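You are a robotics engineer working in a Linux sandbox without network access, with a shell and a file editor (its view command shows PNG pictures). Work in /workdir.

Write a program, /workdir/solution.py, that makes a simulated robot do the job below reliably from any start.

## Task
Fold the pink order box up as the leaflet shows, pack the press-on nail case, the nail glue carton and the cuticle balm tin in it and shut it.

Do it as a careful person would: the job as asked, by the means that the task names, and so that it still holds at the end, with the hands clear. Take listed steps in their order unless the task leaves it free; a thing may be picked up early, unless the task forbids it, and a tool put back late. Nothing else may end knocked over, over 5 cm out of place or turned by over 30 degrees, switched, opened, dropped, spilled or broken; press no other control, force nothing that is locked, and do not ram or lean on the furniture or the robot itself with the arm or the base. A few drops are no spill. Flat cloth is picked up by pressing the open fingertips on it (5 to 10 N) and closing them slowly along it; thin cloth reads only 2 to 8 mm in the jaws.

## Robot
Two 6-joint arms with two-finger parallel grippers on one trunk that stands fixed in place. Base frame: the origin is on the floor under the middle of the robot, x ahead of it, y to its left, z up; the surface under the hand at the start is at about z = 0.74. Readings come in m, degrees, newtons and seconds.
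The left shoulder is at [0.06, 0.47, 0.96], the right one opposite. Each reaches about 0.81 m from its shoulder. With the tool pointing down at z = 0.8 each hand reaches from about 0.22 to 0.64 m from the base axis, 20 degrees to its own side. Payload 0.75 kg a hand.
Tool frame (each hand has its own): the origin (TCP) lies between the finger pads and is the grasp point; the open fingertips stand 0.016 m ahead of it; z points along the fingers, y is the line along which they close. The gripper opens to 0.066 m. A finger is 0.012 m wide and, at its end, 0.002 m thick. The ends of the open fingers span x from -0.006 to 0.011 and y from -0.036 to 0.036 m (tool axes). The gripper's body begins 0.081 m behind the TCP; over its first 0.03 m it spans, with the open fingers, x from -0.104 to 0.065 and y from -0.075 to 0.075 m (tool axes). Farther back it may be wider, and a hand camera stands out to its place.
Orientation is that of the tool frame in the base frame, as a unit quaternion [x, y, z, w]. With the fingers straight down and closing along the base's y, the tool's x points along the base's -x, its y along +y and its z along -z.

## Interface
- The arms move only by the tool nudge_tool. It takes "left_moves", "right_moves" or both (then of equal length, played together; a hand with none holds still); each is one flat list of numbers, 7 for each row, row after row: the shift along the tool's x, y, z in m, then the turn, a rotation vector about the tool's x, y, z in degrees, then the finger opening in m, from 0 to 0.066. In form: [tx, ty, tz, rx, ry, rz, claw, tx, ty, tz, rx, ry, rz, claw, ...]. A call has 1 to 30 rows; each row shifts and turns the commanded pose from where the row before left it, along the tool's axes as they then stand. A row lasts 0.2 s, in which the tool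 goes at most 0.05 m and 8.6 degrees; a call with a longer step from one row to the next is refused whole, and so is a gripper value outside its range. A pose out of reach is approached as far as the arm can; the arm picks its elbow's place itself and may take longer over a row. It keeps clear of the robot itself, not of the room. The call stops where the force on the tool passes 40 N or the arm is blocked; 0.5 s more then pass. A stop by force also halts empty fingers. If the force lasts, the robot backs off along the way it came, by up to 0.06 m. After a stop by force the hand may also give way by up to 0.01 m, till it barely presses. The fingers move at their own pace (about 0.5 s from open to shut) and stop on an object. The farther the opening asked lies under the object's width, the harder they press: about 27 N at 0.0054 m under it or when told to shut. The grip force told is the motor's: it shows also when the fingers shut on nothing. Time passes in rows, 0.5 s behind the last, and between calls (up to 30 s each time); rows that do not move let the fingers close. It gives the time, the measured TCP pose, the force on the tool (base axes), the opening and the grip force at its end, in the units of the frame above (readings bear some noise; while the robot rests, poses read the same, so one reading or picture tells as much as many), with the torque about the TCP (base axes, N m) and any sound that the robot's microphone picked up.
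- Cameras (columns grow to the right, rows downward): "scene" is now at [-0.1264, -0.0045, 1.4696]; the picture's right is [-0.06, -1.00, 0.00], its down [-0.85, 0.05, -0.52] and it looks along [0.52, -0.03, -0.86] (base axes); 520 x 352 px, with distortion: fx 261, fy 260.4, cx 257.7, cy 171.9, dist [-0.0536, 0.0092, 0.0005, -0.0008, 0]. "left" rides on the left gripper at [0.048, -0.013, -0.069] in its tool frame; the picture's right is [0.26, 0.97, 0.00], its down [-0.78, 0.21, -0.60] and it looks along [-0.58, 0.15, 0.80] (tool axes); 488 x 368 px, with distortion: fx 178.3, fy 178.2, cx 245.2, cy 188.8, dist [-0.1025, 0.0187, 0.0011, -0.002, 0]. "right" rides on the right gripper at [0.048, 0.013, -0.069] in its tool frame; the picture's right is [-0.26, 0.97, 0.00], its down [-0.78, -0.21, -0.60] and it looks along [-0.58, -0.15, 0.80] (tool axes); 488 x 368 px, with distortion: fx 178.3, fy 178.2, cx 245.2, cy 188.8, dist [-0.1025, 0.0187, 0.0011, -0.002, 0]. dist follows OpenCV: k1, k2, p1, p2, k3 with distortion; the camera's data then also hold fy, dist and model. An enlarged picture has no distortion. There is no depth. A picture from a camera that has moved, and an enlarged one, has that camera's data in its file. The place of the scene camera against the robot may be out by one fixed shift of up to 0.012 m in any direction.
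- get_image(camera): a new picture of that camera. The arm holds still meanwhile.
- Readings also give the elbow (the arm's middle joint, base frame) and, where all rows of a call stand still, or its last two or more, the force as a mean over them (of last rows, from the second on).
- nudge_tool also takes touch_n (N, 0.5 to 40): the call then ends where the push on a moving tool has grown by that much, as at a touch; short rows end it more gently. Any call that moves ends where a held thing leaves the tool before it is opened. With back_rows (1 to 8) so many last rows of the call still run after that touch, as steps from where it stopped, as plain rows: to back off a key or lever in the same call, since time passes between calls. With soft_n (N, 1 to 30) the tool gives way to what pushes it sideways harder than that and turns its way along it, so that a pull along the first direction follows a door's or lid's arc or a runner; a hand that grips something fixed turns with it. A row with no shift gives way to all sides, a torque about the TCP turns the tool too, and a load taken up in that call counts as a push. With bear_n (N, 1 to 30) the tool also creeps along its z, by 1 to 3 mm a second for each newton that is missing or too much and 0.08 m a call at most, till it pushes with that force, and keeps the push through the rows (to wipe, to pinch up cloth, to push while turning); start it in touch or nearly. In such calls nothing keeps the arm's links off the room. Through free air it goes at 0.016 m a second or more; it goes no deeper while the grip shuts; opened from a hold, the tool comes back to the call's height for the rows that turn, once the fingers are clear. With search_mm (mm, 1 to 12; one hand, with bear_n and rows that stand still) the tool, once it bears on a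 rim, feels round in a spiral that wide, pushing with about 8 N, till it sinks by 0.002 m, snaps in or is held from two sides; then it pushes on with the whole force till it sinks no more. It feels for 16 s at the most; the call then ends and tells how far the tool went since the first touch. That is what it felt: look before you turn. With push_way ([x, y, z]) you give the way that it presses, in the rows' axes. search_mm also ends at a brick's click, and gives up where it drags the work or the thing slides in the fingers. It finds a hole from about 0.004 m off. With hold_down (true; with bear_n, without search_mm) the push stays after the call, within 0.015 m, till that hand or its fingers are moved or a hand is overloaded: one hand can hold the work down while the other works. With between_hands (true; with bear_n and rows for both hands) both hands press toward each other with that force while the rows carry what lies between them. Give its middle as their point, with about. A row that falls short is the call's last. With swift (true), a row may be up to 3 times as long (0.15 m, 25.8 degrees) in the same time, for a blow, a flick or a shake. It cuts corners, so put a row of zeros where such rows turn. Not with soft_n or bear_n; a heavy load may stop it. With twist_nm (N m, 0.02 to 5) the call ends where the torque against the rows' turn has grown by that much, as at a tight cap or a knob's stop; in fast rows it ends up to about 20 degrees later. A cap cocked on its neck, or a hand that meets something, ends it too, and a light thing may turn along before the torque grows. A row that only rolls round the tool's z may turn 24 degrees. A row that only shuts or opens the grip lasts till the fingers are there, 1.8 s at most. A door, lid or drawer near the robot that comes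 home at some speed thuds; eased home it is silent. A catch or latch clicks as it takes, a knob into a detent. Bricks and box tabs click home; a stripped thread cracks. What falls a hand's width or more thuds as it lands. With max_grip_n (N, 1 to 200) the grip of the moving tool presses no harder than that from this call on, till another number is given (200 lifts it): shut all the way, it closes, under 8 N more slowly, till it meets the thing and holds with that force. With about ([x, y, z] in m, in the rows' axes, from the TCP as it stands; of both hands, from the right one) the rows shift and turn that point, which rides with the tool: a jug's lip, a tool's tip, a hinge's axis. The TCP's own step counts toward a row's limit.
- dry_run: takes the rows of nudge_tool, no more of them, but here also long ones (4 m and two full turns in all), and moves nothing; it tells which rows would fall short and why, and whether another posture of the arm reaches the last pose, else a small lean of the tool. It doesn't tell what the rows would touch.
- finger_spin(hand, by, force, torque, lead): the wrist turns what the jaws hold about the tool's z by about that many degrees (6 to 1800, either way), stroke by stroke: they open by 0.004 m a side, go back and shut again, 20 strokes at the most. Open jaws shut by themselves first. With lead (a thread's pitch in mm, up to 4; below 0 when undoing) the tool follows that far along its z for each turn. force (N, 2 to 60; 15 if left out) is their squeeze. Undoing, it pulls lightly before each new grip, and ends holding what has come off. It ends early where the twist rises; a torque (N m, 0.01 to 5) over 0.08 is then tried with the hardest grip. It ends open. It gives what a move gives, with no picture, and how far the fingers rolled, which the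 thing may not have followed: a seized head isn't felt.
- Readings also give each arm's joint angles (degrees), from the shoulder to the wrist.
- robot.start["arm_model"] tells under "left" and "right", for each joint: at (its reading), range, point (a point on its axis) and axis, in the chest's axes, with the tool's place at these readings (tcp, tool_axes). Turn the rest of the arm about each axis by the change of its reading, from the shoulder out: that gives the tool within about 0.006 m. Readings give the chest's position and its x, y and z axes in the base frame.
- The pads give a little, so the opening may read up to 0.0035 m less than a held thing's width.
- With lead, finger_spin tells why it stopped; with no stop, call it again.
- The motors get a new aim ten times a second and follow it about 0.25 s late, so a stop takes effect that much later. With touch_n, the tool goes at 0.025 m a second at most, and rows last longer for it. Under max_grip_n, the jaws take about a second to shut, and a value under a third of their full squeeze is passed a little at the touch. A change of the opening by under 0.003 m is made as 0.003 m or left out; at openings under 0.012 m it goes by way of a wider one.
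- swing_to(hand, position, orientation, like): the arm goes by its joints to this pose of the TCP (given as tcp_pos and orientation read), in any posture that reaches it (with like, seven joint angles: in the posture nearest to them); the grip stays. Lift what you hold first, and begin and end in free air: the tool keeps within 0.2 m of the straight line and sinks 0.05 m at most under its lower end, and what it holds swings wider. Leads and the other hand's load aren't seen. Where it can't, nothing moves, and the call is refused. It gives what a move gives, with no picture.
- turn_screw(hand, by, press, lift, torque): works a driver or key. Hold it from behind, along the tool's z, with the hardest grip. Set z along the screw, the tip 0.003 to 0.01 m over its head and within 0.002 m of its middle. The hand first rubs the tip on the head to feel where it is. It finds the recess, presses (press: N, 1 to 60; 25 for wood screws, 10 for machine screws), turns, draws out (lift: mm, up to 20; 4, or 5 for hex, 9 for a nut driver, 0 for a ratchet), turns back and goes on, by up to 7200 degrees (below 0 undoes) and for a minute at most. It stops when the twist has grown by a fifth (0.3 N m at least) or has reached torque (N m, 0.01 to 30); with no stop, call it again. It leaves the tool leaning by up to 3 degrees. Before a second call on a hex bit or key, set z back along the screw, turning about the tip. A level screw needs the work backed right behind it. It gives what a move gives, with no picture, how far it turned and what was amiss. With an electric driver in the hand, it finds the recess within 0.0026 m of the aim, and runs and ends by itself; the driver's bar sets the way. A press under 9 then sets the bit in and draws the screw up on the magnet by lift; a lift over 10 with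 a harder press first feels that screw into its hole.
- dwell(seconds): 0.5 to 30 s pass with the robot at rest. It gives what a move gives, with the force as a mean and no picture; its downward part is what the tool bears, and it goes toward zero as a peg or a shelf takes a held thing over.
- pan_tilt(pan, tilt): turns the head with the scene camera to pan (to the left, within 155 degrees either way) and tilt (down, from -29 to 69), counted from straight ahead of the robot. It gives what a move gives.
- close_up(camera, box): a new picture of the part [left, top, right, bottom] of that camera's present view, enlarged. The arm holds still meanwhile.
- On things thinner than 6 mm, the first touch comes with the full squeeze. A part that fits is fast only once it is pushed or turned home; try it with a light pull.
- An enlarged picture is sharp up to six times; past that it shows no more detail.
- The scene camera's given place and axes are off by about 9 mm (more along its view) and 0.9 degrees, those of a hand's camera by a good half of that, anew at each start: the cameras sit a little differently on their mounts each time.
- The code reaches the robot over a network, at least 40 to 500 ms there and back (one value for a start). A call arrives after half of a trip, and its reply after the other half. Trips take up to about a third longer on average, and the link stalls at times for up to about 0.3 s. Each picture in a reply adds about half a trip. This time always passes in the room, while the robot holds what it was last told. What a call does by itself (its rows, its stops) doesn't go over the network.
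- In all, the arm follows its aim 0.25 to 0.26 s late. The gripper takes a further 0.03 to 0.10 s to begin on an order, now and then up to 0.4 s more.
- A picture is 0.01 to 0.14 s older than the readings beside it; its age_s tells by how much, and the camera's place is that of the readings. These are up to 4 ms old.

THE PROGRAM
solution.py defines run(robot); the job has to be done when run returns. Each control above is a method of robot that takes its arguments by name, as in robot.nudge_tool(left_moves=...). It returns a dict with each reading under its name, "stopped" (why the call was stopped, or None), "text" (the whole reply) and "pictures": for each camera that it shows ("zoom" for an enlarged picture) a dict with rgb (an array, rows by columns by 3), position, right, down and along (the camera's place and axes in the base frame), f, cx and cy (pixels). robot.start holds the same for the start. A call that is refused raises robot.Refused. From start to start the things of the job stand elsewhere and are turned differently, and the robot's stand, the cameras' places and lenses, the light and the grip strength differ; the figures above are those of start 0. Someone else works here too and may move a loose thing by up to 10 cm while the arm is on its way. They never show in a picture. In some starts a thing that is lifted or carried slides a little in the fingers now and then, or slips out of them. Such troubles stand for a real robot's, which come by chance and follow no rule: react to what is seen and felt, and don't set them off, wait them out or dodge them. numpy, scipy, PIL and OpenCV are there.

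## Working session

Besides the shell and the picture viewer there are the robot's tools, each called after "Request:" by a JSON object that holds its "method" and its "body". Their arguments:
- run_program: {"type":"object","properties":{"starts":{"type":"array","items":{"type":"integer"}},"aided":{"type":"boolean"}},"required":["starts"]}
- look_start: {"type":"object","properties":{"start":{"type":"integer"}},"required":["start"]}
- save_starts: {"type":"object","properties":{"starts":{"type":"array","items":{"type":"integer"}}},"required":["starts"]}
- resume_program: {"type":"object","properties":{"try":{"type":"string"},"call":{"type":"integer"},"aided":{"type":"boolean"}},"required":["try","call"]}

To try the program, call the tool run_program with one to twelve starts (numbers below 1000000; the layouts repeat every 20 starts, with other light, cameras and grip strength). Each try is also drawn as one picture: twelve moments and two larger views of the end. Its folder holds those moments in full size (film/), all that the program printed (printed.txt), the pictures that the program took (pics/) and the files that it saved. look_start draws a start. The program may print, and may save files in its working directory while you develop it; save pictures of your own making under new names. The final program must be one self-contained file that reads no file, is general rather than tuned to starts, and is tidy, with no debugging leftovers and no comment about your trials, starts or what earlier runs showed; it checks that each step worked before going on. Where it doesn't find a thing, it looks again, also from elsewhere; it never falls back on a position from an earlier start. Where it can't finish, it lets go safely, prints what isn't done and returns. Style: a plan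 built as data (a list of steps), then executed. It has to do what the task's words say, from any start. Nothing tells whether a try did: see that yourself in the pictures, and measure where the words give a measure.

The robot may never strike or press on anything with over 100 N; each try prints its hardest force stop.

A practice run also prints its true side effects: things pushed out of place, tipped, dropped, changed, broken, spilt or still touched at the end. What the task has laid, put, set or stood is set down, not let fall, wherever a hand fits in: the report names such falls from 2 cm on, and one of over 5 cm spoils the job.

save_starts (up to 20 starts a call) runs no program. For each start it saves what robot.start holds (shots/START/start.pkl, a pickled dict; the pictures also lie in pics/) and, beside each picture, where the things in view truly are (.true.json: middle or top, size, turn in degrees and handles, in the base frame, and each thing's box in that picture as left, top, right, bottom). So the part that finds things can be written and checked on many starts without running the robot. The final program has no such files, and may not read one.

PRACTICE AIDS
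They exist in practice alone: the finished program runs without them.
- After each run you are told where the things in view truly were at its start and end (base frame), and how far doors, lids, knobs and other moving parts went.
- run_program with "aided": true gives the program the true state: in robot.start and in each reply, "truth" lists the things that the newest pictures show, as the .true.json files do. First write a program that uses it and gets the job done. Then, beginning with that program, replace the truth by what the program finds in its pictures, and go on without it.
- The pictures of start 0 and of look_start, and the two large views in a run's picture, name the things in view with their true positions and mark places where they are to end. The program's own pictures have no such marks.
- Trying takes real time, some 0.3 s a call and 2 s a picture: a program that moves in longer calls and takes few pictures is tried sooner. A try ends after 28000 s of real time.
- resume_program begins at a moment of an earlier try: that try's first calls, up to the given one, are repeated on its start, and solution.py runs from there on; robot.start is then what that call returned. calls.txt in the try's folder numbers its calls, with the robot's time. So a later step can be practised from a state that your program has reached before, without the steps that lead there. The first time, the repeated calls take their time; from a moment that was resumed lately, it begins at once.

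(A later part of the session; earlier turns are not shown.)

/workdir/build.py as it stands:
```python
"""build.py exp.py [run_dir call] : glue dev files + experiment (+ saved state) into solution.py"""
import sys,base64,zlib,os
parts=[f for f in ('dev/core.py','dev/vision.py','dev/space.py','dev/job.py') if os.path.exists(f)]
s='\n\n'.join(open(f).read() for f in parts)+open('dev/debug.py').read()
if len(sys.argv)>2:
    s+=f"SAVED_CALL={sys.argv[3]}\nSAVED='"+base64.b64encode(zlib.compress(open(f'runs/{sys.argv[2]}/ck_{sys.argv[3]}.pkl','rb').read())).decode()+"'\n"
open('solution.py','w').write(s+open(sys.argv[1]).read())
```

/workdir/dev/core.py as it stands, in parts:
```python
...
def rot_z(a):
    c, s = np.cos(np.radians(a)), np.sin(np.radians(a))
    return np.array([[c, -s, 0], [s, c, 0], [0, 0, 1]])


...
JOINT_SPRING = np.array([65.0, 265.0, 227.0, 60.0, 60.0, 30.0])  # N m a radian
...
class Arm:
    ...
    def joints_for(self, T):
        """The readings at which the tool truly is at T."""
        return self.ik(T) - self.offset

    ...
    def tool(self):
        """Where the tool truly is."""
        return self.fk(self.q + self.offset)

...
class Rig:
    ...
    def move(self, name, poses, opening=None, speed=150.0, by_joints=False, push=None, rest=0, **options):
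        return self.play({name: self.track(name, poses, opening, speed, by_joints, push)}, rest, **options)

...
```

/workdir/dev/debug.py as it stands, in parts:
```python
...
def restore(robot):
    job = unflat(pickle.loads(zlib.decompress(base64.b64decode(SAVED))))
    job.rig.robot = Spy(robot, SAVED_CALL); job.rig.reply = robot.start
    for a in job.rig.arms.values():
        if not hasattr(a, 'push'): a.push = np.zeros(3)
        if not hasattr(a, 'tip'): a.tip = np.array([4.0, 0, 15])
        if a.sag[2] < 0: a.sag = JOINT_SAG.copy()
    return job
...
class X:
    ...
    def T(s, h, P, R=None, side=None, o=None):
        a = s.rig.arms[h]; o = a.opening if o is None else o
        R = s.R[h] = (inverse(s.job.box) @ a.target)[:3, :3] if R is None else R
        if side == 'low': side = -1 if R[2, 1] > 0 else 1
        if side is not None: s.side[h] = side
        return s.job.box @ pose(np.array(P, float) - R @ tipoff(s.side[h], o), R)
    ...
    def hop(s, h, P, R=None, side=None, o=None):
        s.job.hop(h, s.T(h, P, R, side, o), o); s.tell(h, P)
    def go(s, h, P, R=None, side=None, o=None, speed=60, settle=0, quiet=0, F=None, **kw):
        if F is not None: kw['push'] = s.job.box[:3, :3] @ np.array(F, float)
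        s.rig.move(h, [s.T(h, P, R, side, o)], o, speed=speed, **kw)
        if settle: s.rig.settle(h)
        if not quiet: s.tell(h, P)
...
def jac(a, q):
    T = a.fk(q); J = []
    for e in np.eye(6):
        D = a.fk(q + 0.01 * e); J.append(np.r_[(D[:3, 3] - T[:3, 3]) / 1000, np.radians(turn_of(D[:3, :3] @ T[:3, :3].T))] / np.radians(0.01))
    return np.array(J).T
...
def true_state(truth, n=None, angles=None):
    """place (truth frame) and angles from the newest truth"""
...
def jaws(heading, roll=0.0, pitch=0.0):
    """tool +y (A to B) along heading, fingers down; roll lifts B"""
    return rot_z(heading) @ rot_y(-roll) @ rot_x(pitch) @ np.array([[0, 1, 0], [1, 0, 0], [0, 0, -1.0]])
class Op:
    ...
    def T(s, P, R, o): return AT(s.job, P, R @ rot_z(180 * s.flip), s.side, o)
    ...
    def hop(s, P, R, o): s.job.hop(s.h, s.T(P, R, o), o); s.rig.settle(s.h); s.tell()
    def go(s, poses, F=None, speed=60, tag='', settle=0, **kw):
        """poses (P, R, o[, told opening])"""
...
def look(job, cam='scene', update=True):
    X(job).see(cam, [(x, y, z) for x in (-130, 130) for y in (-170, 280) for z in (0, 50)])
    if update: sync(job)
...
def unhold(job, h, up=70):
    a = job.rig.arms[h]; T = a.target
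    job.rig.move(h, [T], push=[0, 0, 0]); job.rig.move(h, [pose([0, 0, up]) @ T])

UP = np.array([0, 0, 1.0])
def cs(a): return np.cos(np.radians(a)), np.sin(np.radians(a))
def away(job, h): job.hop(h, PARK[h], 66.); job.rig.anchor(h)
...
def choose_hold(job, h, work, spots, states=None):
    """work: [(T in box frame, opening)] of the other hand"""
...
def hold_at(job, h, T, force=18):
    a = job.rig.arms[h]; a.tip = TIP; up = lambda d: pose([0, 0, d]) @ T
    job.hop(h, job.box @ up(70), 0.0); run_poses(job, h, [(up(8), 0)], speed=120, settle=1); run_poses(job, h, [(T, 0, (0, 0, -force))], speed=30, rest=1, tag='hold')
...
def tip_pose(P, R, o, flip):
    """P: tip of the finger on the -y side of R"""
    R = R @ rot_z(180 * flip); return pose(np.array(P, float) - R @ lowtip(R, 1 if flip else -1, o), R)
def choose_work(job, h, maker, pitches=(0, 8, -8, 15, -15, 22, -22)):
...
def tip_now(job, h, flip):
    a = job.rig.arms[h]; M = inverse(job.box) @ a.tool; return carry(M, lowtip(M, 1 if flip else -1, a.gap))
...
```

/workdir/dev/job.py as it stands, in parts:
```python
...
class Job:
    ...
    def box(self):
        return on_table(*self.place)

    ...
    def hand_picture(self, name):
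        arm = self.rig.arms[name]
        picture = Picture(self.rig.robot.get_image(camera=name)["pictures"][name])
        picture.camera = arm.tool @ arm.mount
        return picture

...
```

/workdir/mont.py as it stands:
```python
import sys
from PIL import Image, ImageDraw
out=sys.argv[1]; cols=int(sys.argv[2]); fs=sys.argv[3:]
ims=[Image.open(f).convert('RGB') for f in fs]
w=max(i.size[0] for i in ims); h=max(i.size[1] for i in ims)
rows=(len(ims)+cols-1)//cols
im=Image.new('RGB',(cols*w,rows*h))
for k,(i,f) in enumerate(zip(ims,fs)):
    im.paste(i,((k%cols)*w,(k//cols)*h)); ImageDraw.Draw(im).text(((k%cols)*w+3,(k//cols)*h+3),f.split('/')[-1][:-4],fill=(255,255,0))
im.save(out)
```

Request:
{"method": "resume_program", "body": {"try": "046_start5", "call": 463, "aided": true}}

```text
start 5: the program crashed; ended at 1194 s after 79 calls; force stops 0; side effects: order box lid is still touched; picture: runs/048_start5/film.png
truly, at the start (base frame, m): pink order box middle [0.327, -0.139, 0.741], turned -146.0 degrees; press-on nail case middle [0.509, -0.004, 0.756], turned -132.0 degrees; pink order box inside top [0.328, -0.14, 0.743], turned -146.0 degrees; nail glue carton middle [0.45, 0.05, 0.756], turned -132.0 degrees; cuticle balm tin middle [0.394, 0.1, 0.756], turned -132.0 degrees; pink order box left front ear middle [0.362, -0.003, 0.741], turned to -0.0 degrees (shut 90.0, open 0.0); order board middle [0.45, 0.05, 0.744], turned -132.0 degrees; pink order box back wall middle [0.378, -0.214, 0.741], turned to -0.0 degrees (shut 90.0, open 0.0); pink order box right side middle [0.24, -0.198, 0.741], turned to -0.0 degrees (shut 90.0, open 0.0); pink order box front wall middle [0.276, -0.064, 0.741], turned to -0.0 degrees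 (shut 90.0, open 0.0); pink order box inner wall middle [0.246, -0.02, 0.741], turned to 0.0 degrees (shut 90.0, open 0.0); pink order box left side middle [0.414, -0.08, 0.741], turned to -0.0 degrees (shut 90.0, open 0.0); pink order box wall top middle [0.261, -0.042, 0.741], turned to -0.0 degrees (shut 90.0, open 0.0); pink order box right back ear middle [0.29, -0.272, 0.741], turned to 0.0 degrees (shut 90.0, open 0.0); pink order box right front ear middle [0.188, -0.121, 0.741], turned to -0.0 degrees (shut 90.0, open 0.0); pink order box left back ear middle [0.464, -0.154, 0.741], turned to 0.0 degrees (shut 90.0, open 0.0)
truly, at the end (base frame, m): pink order box middle [0.284, -0.294, 0.742], turned -27.0 degrees; press-on nail case middle [0.509, -0.004, 0.756], turned -132.0 degrees; pink order box inside top [0.285, -0.293, 0.743], turned -27.0 degrees; nail glue carton middle [0.45, 0.05, 0.756], turned -132.0 degrees; cuticle balm tin middle [0.394, 0.1, 0.756], turned -132.0 degrees; pink order box left lid wing middle [0.279, -0.093, 0.742], turned to 1.6 degrees (shut 90.0, open 0.0); pink order box lid middle [0.363, -0.138, 0.741], turned to 0.1 degrees (shut 90.0, open 0.0); pink order box back wall middle [0.325, -0.214, 0.741], turned to -0.0 degrees (shut 90.0, open 0.0); pink order box right lid wing middle [0.44, -0.173, 0.757], turned to 64.8 degrees (shut 90.0, open 0.0); pink order box right back ear middle [0.361, -0.262, 0.764], turned to 89.9 degrees (shut 90.0, open 0.0); pink order box lid flap middle [0.399, -0.066, 0.742], turned to 0.2 degrees (shut 90.0, open 0.0); pink order box left back ear middle [0.263, -0.213, 0.766], turned to 90.1 degrees (shut 90.0, open 0.0); pink order box right side middle [0.357, -0.331, 0.765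], turned to 91.0 degrees (shut 90.0, open 0.0); pink order box left side middle [0.211, -0.258, 0.765], turned to 88.8 degrees (shut 90.0, open 0.0); pink order box inner wall middle [0.258, -0.348, 0.766], turned to 97.2 degrees (shut 90.0, open 0.0); order board middle [0.45, 0.05, 0.744], turned -132.0 degrees
truly, parts that move: pink order box left front ear turns from 90 (shut) to 0 (open) degrees: -0 at the start, -0 to -0 on the way, -0 at the end; pink order box back wall turns from 90 (shut) to 0 (open) degrees: -0 at the start, -0.5 to 0.2 on the way, -0 at the end; pink order box right side turns from 90 (shut) to 0 (open) degrees: -0 at the start, -0 to 91.1 on the way, 91 at the end; pink order box front wall turns from 90 (shut) to 0 (open) degrees: -0 at the start, -0 to 90.5 on the way, 89.4 at the end; pink order box inner wall turns from 90 (shut) to 0 (open) degrees: 0 at the start, 0 to 97.5 on the way, 97.2 at the end; pink order box left side turns from 90 (shut) to 0 (open) degrees: -0 at the start, -0 to 88.8 on the way, 88.8 at the end; pink order box wall top turns from 90 (shut) to 0 (open) degrees: -0 at the start, -0 to 81.8 on the way, 81.8 at the end; pink order box right back ear turns from 90 (shut) to 0 (open) degrees: 0 at the start, 0 to 89.9 on the way, 89.9 at the end
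ng 6.2
  swept err [-26.2  -0.6  -9.4] rot [-2.   2.1  1.9] F [-1.  2. 14.] gap 34.7
   SEE 487 right box [0.281, -0.296, 0.742] -25.0 tilt 0; right lid wing 77.3
   SEE 489 right 
   SEE 498 scene box [0.282, -0.297, 0.742] -25.0 tilt 0; right lid wing 64.8
   moved [-20.6  -7.2] -5.3 now [ 274.2 -296.1  -25.5]
CHECKPOINT rw call 498
   work (-22, 1) [10. 29.]
   hold ((20, 160), 120, 32, 210) slack,other,walls,plate,low [ 17.  26.  14. 103.  37.]
  hold err [0.3 1.  2.9] rot [ 0.3 -0.3 -0.1] F [ -4. -11.  30.] gap 0.0
  down err [-0.2  1.4  0.9] rot [ 0.2  0.  -0.4] F [-10.   9.  10.] gap 66.0
  edge err [4.8 4.4 0.4] rot [ 0.2 -0.4  0.2] F [-16.   6.   3.] gap 60.0
  lifted err [33.6 26.4  5.2] rot [-0.5 -2.4  3.7] F [ 0. -0. -4.] gap 58.2
   SEE 511 left box [0.284, -0.296, 0.742] -26.0 tilt 0
   SEE 513 left 
  down err [0.3 1.3 0.6] rot [-0.2  0.2  0. ] F [-10.   9.  14.] gap 66.0
  edge err [7.  3.5 0.5] rot [-0.1 -0.7  0.7] F [-19.   9.   6.] gap 60.0
  lifted err [  2.3   4.6 -14. ] rot [0.3 0.2 0.9] F [-9. -1. -8.] gap 60.0
   SEE 520 left box [0.284, -0.295, 0.742] -26.0 tilt 0; left lid wing 13.8
   SEE 522 left box [0.285, -0.295, 0.742] -26.0 tilt 0; left lid wing 0.6
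  down err [-1.2  0.   0.6] rot [-0.1  0.1 -0.1] F [-11.   9.  12.] gap 66.0
  edge err [8.8 6.2 0.9] rot [ 0.  -1.   0.4] F [-10.   3.   4.] gap 59.6
  lifted err [33.  25.   4.4] rot [-0.6 -2.1  3.8] F [-1.  0. -4.] gap 57.7
   SEE 531 left box [0.284, -0.295, 0.742] -26.0 tilt 0; left lid wing 1.3
   SEE 533 left 
  down err [-0.1  1.4  0.8] rot [ 0.4 -0.  -0. ] F [-7.  7. 14.] gap 66.0
  edge err [8.9 5.8 0.6] rot [ 0.1 -0.7  1.1] F [-19.   9.   4.] gap 59.1
  lifted err [32.6 27.3 -0.7] rot [-0.1 -1.9  4.1] F [ 1. -1. -6.] gap 57.7
   SEE 540 left box [0.284, -0.294, 0.742] -27.0 tilt 0
   SEE 542 left 
Traceback (most recent call last):
  File "solution.py", line 1096, in run
    fold_panel(job,'left','left wing',(-77,188),180,38.6,5.3,155,20,[(x,y) for x in (20,50) for y in (160,190,220)])
    ~~~~~~~~~~^^^^^^^^^^^^^^^^^^^^^^^^^^^^^^^^^^^^^^^^^^^^^^^^^^^^^^^^^^^^^^^^^^^^^^^^^^^^^^^^^^^^^^^^^^^^^^^^^^^^^^
  File "solution.py", line 1036, in fold_panel
    if th0 < 6: raise Trouble('no lift')
                ^^^^^^^^^^^^^^^^^^^^^^^^
<run_path>.Trouble: no lift
```

```bash
cd /workdir && head -30 runs/048_start5/printed.txt; ls runs/048_start5/pics/*.png | tr '\n' ' '; python3 mont.py v/a.png 3 $(ls runs/048_start5/pics/*_right.png | head -4) $(ls runs/048_start5/pics/*_left.png | sed -n '3p;5p')
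```

```text
carry (30.0, (81.5, 0), 0, 1)
   SEE 473 scene box [0.303, -0.297, 0.742] -20.0 tilt 0; wall top 81.8; inner wall 97.3; front wall 89.5; right side 91.0; left side 88.8; right back ear 89.9; left back ear 90.1
   moved [-1.5  1.2] -0.2 now [ 296.  -296.4  -20.2]
CHECKPOINT station call 473
   work (0, 0) [ 22. 149.]
   hold ((-50, 220), 300, 32, 210) slack,other,walls,plate,low [10. 28. 82. 57. 37.]
  hold err [-0.7  0.6  3.1] rot [ 0.2  0.5 -0.2] F [-5.  4. 28.] gap 0.0
  down err [-2.2 -0.6  0.2] rot [-0.2  0.2 -0.2] F [-5. -7. 13.] gap 65.8
  edge err [ 0.2 -0.5  0.6] rot [-0.1  0.2 -0.2] F [14.  6.  4.] gap 60.5
  lifted err [ 2.8 -8.  -7.6] rot [-1.6  0.8 -1.1] F [15.  6. -6.] gap 59.6
   SEE 482 right box [0.292, -0.297, 0.742] -23.0 tilt 0; right lid wing 22.4
   SEE 484 right right lid wing 6.2
  swept err [-26.2  -0.6  -9.4] rot [-2.   2.1  1.9] F [-1.  2. 14.] gap 34.7
   SEE 487 right box [0.281, -0.296, 0.742] -25.0 tilt 0; right lid wing 77.3
   SEE 489 right 
   SEE 498 scene box [0.282, -0.297, 0.742] -25.0 tilt 0; right lid wing 64.8
   moved [-20.6  -7.2] -5.3 now [ 274.2 -296.1  -25.5]
CHECKPOINT rw call 498
   work (-22, 1) [10. 29.]
   hold ((20, 160), 120, 32, 210) slack,other,walls,plate,low [ 17.  26.  14. 103.  37.]
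  hold err [0.3 1.  2.9] rot [ 0.3 -0.3 -0.1] F [ -4. -11.  30.] gap 0.0
  down err [-0.2  1.4  0.9] rot [ 0.2  0.  -0.4] F [-10.   9.  10.] gap 66.0
  edge err [4.8 4.4 0.4] rot [ 0.2 -0.4  0.2] F [-16.   6.   3.] gap 60.0
  lifted err [33.6 26.4  5.2] rot [-0.5 -2.4  3.7] F [ 0. -0. -4.] gap 58.2
   SEE 511 left box [0.284, -0.296, 0.742] -26.0 tilt 0
   SEE 513 left 
  down err [0.3 1.3 0.6] rot [-0.2  0.2  0. ] F [-10.   9.  14.] gap 66.0
  edge err [7.  3.5 0.5] rot [-0.1 -0.7  0.7] F [-19.   9.   6.] gap 60.0
  lifted err [  2.3   4.6 -14. ] rot [0.3 0.2 0.9] F [-9. -1. -8.] gap 60.0
   SEE 520 left box [0.284, -0.295, 0.742] -26.0 tilt 0; left lid wing 13.8
runs/048_start5/pics/535_zoom.png runs/048_start5/pics/546_zoom.png runs/048_start5/pics/555_right.png runs/048_start5/pics/557_right.png runs/048_start5/pics/560_right.png runs/048_start5/pics/562_right.png runs/048_start5/pics/572_zoom.png runs/048_start5/pics/585_left.png runs/048_start5/pics/587_left.png runs/048_start5/pics/594_left.png runs/048_start5/pics/596_left.png runs/048_start5/pics/606_left.png runs/048_start5/pics/608_left.png runs/048_start5/pics/615_left.png runs/048_start5/pics/617_left.png 
```

View /workdir/v/a.png

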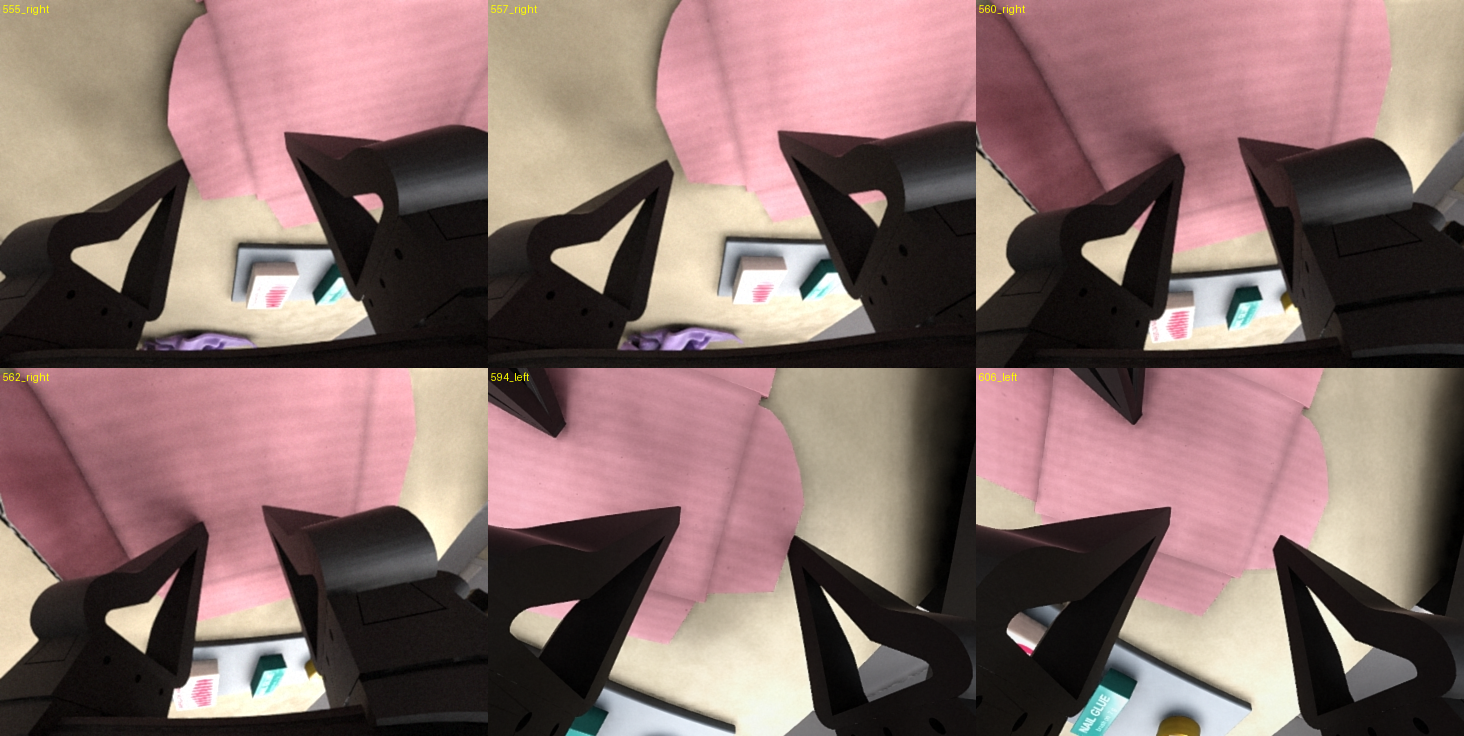

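```bash
cd /workdir && cat > e.py <<'EOF'
def probe(job,h,name,at,heading,L,spots,P):
    g='left' if h=='right' else 'right'; rig=job.rig; a=rig.arms[h]; b=rig.arms[g]
    u = rot_z(heading)[:, 0]; C = np.r_[at, 1.5]; rad = lambda th: u * cs(th)[0] + UP * cs(th)[1]; tan = lambda th: rad(th + 90); out = C + (L + 5.6) * u - 1.3 * UP
    p, f, W = choose_work(job, h, lambda p: [(out, jaws(heading + 180, 2.4, p), 66),(C+30*UP, jaws(heading + 180, 2.4, p), 58)])
    hold_at(job, g, choose_hold(job, g, W, spots)[0]); R=jaws(heading + 180, 2.4, p); B=job.box[:3,:3]
    J=jac(a,a.joints_for(job.box@W[0][0]))[:3]; Cm=B.T@J@np.diag(1/JOINT_SPRING)@J.T@B*1000; print(Cm)
    job.hop(h, job.box @ tip_pose(out + 60 * UP, R, 66, f), 66.)
    go(job, h, f, [(out + 8 * UP, R, 66)], settle=1); go(job, h, f, [(out, R, 66, -6 * UP)], speed=30, rest=1); dz = (tip_now(job, h, f) - out)[2] * UP
    rig.move(g,[b.target],push=B@(0.5*P*u-18*UP)); h0=b.tool[:3,3].copy()
    def st(tag):
        pic=job.hand_picture(h); ang=true_state(rig.robot.truth,rig.robot.n,job.angles)[1]; d=tip_now(job,h,f)-C-dz
        print(tag,'tip',np.r_[d@u,d@np.cross(UP,u),d[2]+1.5].round(1),'gap %.1f'%a.gap,'grip',rig.reply[h+'_grasp_force'],'F',(B.T@a.force).round(0),'holder',(B.T@(b.tool[:3,3]-h0)).round(1),'th',ang[name],'lid',ang['lid'],ang['back'])
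    st('down')
    go(job, h, f, [(out - 5 * u + dz, R, 58, -P * u - 2 * UP)], speed=30, rest=3, max_grip_n=200); st('edge')
    for th in (2,5,9,14,20,26,32,38,44):
        go(job, h, f, [(C + dz + (L + 0.6) * rad(th) - 1.2 * tan(th), R, 58, -P * rad(th*0.8) + min(th, 14 + 0.4 * (th - 14)) * 5.3 / L * tan(th))], rest=1); st(th)
    go(job, h, f, [(C + dz + (L + 0.6) * rad(th), R, 58, -3 * rad(th)) for th in (30,20)] + [(C + dz + (L + 8) * rad(15), R, 66, 0 * UP)]); st('off')
    go(job,h,f,[(out+60*UP,R,66)]); unhold(job,g); away(job,h); away(job,g); look(job)
def run(robot):
    job=restore(robot)
    probe(job,'left','left wing',(-77,188),180,38.6,[(x,y) for x in (20,50) for y in (175,200)],10)
    probe(job,'right','right wing',(77,188),0,38.6,[(x,y) for x in (-20,-50) for y in (175,200)],10)
EOF
python3 build.py e.py 048_start5 473
```

```text
(no output)
```

Request:
{"method": "resume_program", "body": {"try": "048_start5", "call": 473, "aided": true}}

```text
start 5: the program ran to its end; ended at 1173 s after 85 calls; force stops 0; side effects: none; picture: runs/049_start5/film.png
truly, at the start (base frame, m): pink order box middle [0.327, -0.139, 0.741], turned -146.0 degrees; press-on nail case middle [0.509, -0.004, 0.756], turned -132.0 degrees; pink order box inside top [0.328, -0.14, 0.743], turned -146.0 degrees; nail glue carton middle [0.45, 0.05, 0.756], turned -132.0 degrees; cuticle balm tin middle [0.394, 0.1, 0.756], turned -132.0 degrees; pink order box left front ear middle [0.362, -0.003, 0.741], turned to -0.0 degrees (shut 90.0, open 0.0); order board middle [0.45, 0.05, 0.744], turned -132.0 degrees; pink order box back wall middle [0.378, -0.214, 0.741], turned to -0.0 degrees (shut 90.0, open 0.0); pink order box right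 side middle [0.24, -0.198, 0.741], turned to -0.0 degrees (shut 90.0, open 0.0); pink order box front wall middle [0.276, -0.064, 0.741], turned to -0.0 degrees (shut 90.0, open 0.0); pink order box inner wall middle [0.246, -0.02, 0.741], turned to 0.0 degrees (shut 90.0, open 0.0); pink order box left side middle [0.414, -0.08, 0.741], turned to -0.0 degrees (shut 90.0, open 0.0); pink order box wall top middle [0.261, -0.042, 0.741], turned to -0.0 degrees (shut 90.0, open 0.0); pink order box right back ear middle [0.29, -0.272, 0.741], turned to 0.0 degrees (shut 90.0, open 0.0); pink order box right front ear middle [0.188, -0.121, 0.741], turned to -0.0 degrees (shut 90.0, open 0.0); pink order box left back ear middle [0.464, -0.154, 0.741], turned to 0.0 degrees (shut 90.0, open 0.0)
truly, at the end (base frame, m): pink order box middle [0.3, -0.298, 0.742], turned -21.0 degrees; press-on nail case middle [0.509, -0.004, 0.756], turned -132.0 degrees; pink order box inside top [0.301, -0.297, 0.743], turned -21.0 degrees; nail glue carton middle [0.45, 0.05, 0.756], turned -132.0 degrees; cuticle balm tin middle [0.394, 0.1, 0.756], turned -132.0 degrees; pink order box wall top middle [0.277, -0.357, 0.789], turned to 81.8 degrees (shut 90.0, open 0.0); pink order box inner wall middle [0.279, -0.354, 0.766], turned to 97.2 degrees (shut 90.0, open 0.0); pink order box front wall middle [0.276, -0.36, 0.765], turned to 89.4 degrees (shut 90.0, open 0.0); pink order box right side middle [0.376, -0.328, 0.765], turned to 91.0 degrees (shut 90.0, open 0.0); pink order box left side middle [0.224, -0.268, 0.765], turned to 88.8 degrees (shut 90.0, open 0.0); pink order box right back ear middle [0.374, -0.259, 0.764], turned to 89.9 degrees (shut 90.0, open 0.0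); pink order box left back ear middle [0.272, -0.219, 0.766], turned to 90.1 degrees (shut 90.0, open 0.0); pink order box back wall middle [0.333, -0.214, 0.742], turned to -0.0 degrees (shut 90.0, open 0.0); order box leaflet middle [0.637, -0.428, 0.873], turned -132.0 degrees; pink order box lid middle [0.364, -0.135, 0.742], turned to 0.0 degrees (shut 90.0, open 0.0); pink order box right lid wing middle [0.453, -0.166, 0.746], turned to 15.6 degrees (shut 90.0, open 0.0)
truly, parts that move: pink order box left front ear turns from 90 (shut) to 0 (open) degrees: -0 at the start, -0 to -0 on the way, -0 at the end; pink order box back wall turns from 90 (shut) to 0 (open) degrees: -0 at the start, -0.5 to 0.2 on the way, -0 at the end; pink order box right side turns from 90 (shut) to 0 (open) degrees: -0 at the start, -0 to 91.1 on the way, 91 at the end; pink order box front wall turns from 90 (shut) to 0 (open) degrees: -0 at the start, -0 to 89.5 on the way, 89.4 at the end; pink order box inner wall turns from 90 (shut) to 0 (open) degrees: 0 at the start, 0 to 97.3 on the way, 97.2 at the end; pink order box left side turns from 90 (shut) to 0 (open) degrees: -0 at the start, -0 to 88.8 on the way, 88.8 at the end; pink order box wall top turns from 90 (shut) to 0 (open) degrees: -0 at the start, -0 to 81.8 on the way, 81.8 at the end; pink order box right back ear turns from 90 (shut) to 0 (open) degrees: 0 at the start, 0 to 89.9 on the way, 89.9 at the end
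 [-6. -3. -5.] holder [0.2 0.1 0. ] th 4.6 lid 0.1 -0.1
20 tip [36.  -2.7  4.7] gap 60.3 grip 5.8 F [-12.   0.  -6.] holder [0.2 0.1 0.1] th 6.5 lid 0.1 -0.1
26 tip [35.9 -2.7  5.8] gap 60.0 grip 5.8 F [-11.  -1.  -8.] holder [0.3 0.1 0.1] th 8.2 lid 0.1 -0.1
32 tip [35.6 -2.7  8.1] gap 60.0 grip 5.5 F [-10.  -2.  -8.] holder [0.3 0.1 0.1] th 11.7 lid 0.1 -0.1
38 tip [35.  -2.6 11. ] gap 60.3 grip 5.8 F [-14.   2.  -6.] holder [0.3 0.1 0.1] th 16.0 lid 0.1 -0.1
44 tip [33.7 -2.7 15.1] gap 60.5 grip 7.0 F [-19.   6.  -2.] holder [0.3 0.1 0. ] th 22.3 lid 0.1 -0.1
off tip [47.2 -0.3  8.3] gap 65.8 grip 0.1 F [ 11. -10.  -5.] holder [0.2 0.2 0.1] th 5.6 lid 0.1 -0.1
   SEE 515 scene box [0.304, -0.296, 0.742] -20.0 tilt 0; right back ear 89.9; left back ear 90.1; right side 91.0; left side 88.8; inner wall 97.2; wall top 81.8; front wall 89.4
   moved [0.8 1.2] 0.1 now [ 297.2 -295.6  -20.1]
   work (0, 0) [ 21. 152.]
   hold ((-50, 200), 340, 38, 300) slack,other,walls,plate,low [ 12.  22. 107.  31.  28.]
  hold err [-1.4  1.7  1.8] rot [0.3 0.2 0.5] F [-9. 11. 24.] gap 0.0
[[ 3.74 -1.31  0.4 ]
 [-1.31  2.15  0.71]
 [ 0.4   0.71  1.27]]
down tip [42.8 -1.7  0.2] gap 65.5 grip 0.0 F [-2. -3. 14.] holder [0. 0. 0.] th 0.2 lid 0.0 -0.0
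edge tip [41.5 -1.3  0.3] gap 62.3 grip 11.1 F [15.  7.  5.] holder [-0.1 -0.1  0. ] th 0.2 lid 0.0 -0.0
2 tip [41.4 -1.6  1.1] gap 61.0 grip 7.6 F [16.  4. -4.] holder [-0.2 -0.3  0. ] th 0.7 lid 0.0 -0.0
5 tip [41.2 -1.8  1.1] gap 60.7 grip 7.4 F [16.  4. -4.] holder [-0.4 -0.5  0.1] th 0.9 lid 0.0 -0.0
9 tip [40.9 -2.2  1.6] gap 60.7 grip 7.4 F [17.  7. -5.] holder [-0.6 -0.6  0. ] th 1.8 lid 0.0 -0.0
14 tip [40.9 -2.3  4.5] gap 60.7 grip 6.5 F [19.  9. -7.] holder [-0.7 -0.6  0. ] th 6.2 lid 0.0 -0.0
20 tip [40.1 -3.3  7.7] gap 61.0 grip 7.2 F [18.  6. -4.] holder [-0.9 -0.9  0. ] th 10.8 lid 0.0 -0.0
26 tip [39.3 -3.7 10.5] gap 60.5 grip 6.2 F [19.  9. -6.] holder [-0.9 -0.9  0. ] th 14.9 lid 0.0 -0.0
32 tip [38.  -4.5 15.3] gap 60.5 grip 6.3 F [18.  9. -4.] holder [-1. -1.  0.] th 22.6 lid 0.0 -0.0
38 tip [36.  -4.  19.5] gap 60.5 grip 6.3 F [16.  6. -1.] holder [-1. -1.  0.] th 29.4 lid 0.0 -0.0
44 tip [33.2 -4.4 24. ] gap 60.3 grip 5.3 F [17.  7. -0.] holder [-1. -1.  0.] th 37.1 lid 0.0 -0.0
off tip [45.6 -0.5 12.5] gap 66.0 grip 0.1 F [-5. -8.  2.] holder [-0.8 -0.9 -0.1] th 15.6 lid 0.0 -0.0
   SEE 558 scene box [0.3, -0.298, 0.742] -21.0 tilt 0; right lid wing 15.6
   moved [-3.2 -3.3] -1.6 now [ 293.1 -297.5  -21.7]
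```

```bash
cd /workdir && head -22 runs/049_start5/printed.txt
```

```text
   work (-22, 1) [11. 28.]
   hold ((50, 175), 160, 32, 240) slack,other,walls,plate,low [ 20.  34.  33. 186.  37.]
  hold err [1.1 0.8 1.9] rot [ 0.1 -0.3  0.3] F [-1. -5. 27.] gap 0.0
[[ 3.94  2.27  0.76]
 [ 2.27  3.14 -0.79]
 [ 0.76 -0.79  1.85]]
down tip [44.4 -0.6  0.1] gap 66.0 grip 1.1 F [-7.  7. 10.] holder [0. 0. 0.] th 0.1 lid 0.1 -0.1
edge tip [36.2 -2.7  0.4] gap 60.7 grip 7.7 F [-22.  11.   6.] holder [0.1 0.  0. ] th 0.0 lid 0.1 -0.1
2 tip [36.2 -2.7  0.4] gap 60.5 grip 7.1 F [-8. -1. -2.] holder [0.2 0.1 0. ] th 0.2 lid 0.1 -0.1
5 tip [36.1 -2.6  0.6] gap 60.5 grip 7.1 F [-7. -1. -3.] holder [0.2 0.1 0. ] th 0.5 lid 0.1 -0.1
9 tip [36.1 -2.6  1.8] gap 60.0 grip 6.1 F [-14.   4.  -6.] holder [0.2 0.1 0. ] th 2.4 lid 0.1 -0.1
14 tip [36.2 -2.7  3.5] gap 60.5 grip 7.2 F [-6. -3. -5.] holder [0.2 0.1 0. ] th 4.6 lid 0.1 -0.1
20 tip [36.  -2.7  4.7] gap 60.3 grip 5.8 F [-12.   0.  -6.] holder [0.2 0.1 0.1] th 6.5 lid 0.1 -0.1
26 tip [35.9 -2.7  5.8] gap 60.0 grip 5.8 F [-11.  -1.  -8.] holder [0.3 0.1 0.1] th 8.2 lid 0.1 -0.1
32 tip [35.6 -2.7  8.1] gap 60.0 grip 5.5 F [-10.  -2.  -8.] holder [0.3 0.1 0.1] th 11.7 lid 0.1 -0.1
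38 tip [35.  -2.6 11. ] gap 60.3 grip 5.8 F [-14.   2.  -6.] holder [0.3 0.1 0.1] th 16.0 lid 0.1 -0.1
44 tip [33.7 -2.7 15.1] gap 60.5 grip 7.0 F [-19.   6.  -2.] holder [0.3 0.1 0. ] th 22.3 lid 0.1 -0.1
off tip [47.2 -0.3  8.3] gap 65.8 grip 0.1 F [ 11. -10.  -5.] holder [0.2 0.2 0.1] th 5.6 lid 0.1 -0.1
   SEE 515 scene box [0.304, -0.296, 0.742] -20.0 tilt 0; right back ear 89.9; left back ear 90.1; right side 91.0; left side 88.8; inner wall 97.2; wall top 81.8; front wall 89.4
   moved [0.8 1.2] 0.1 now [ 297.2 -295.6  -20.1]
   work (0, 0) [ 21. 152.]
   hold ((-50, 200), 340, 38, 300) slack,other,walls,plate,low [ 12.  22. 107.  31.  28.]
```

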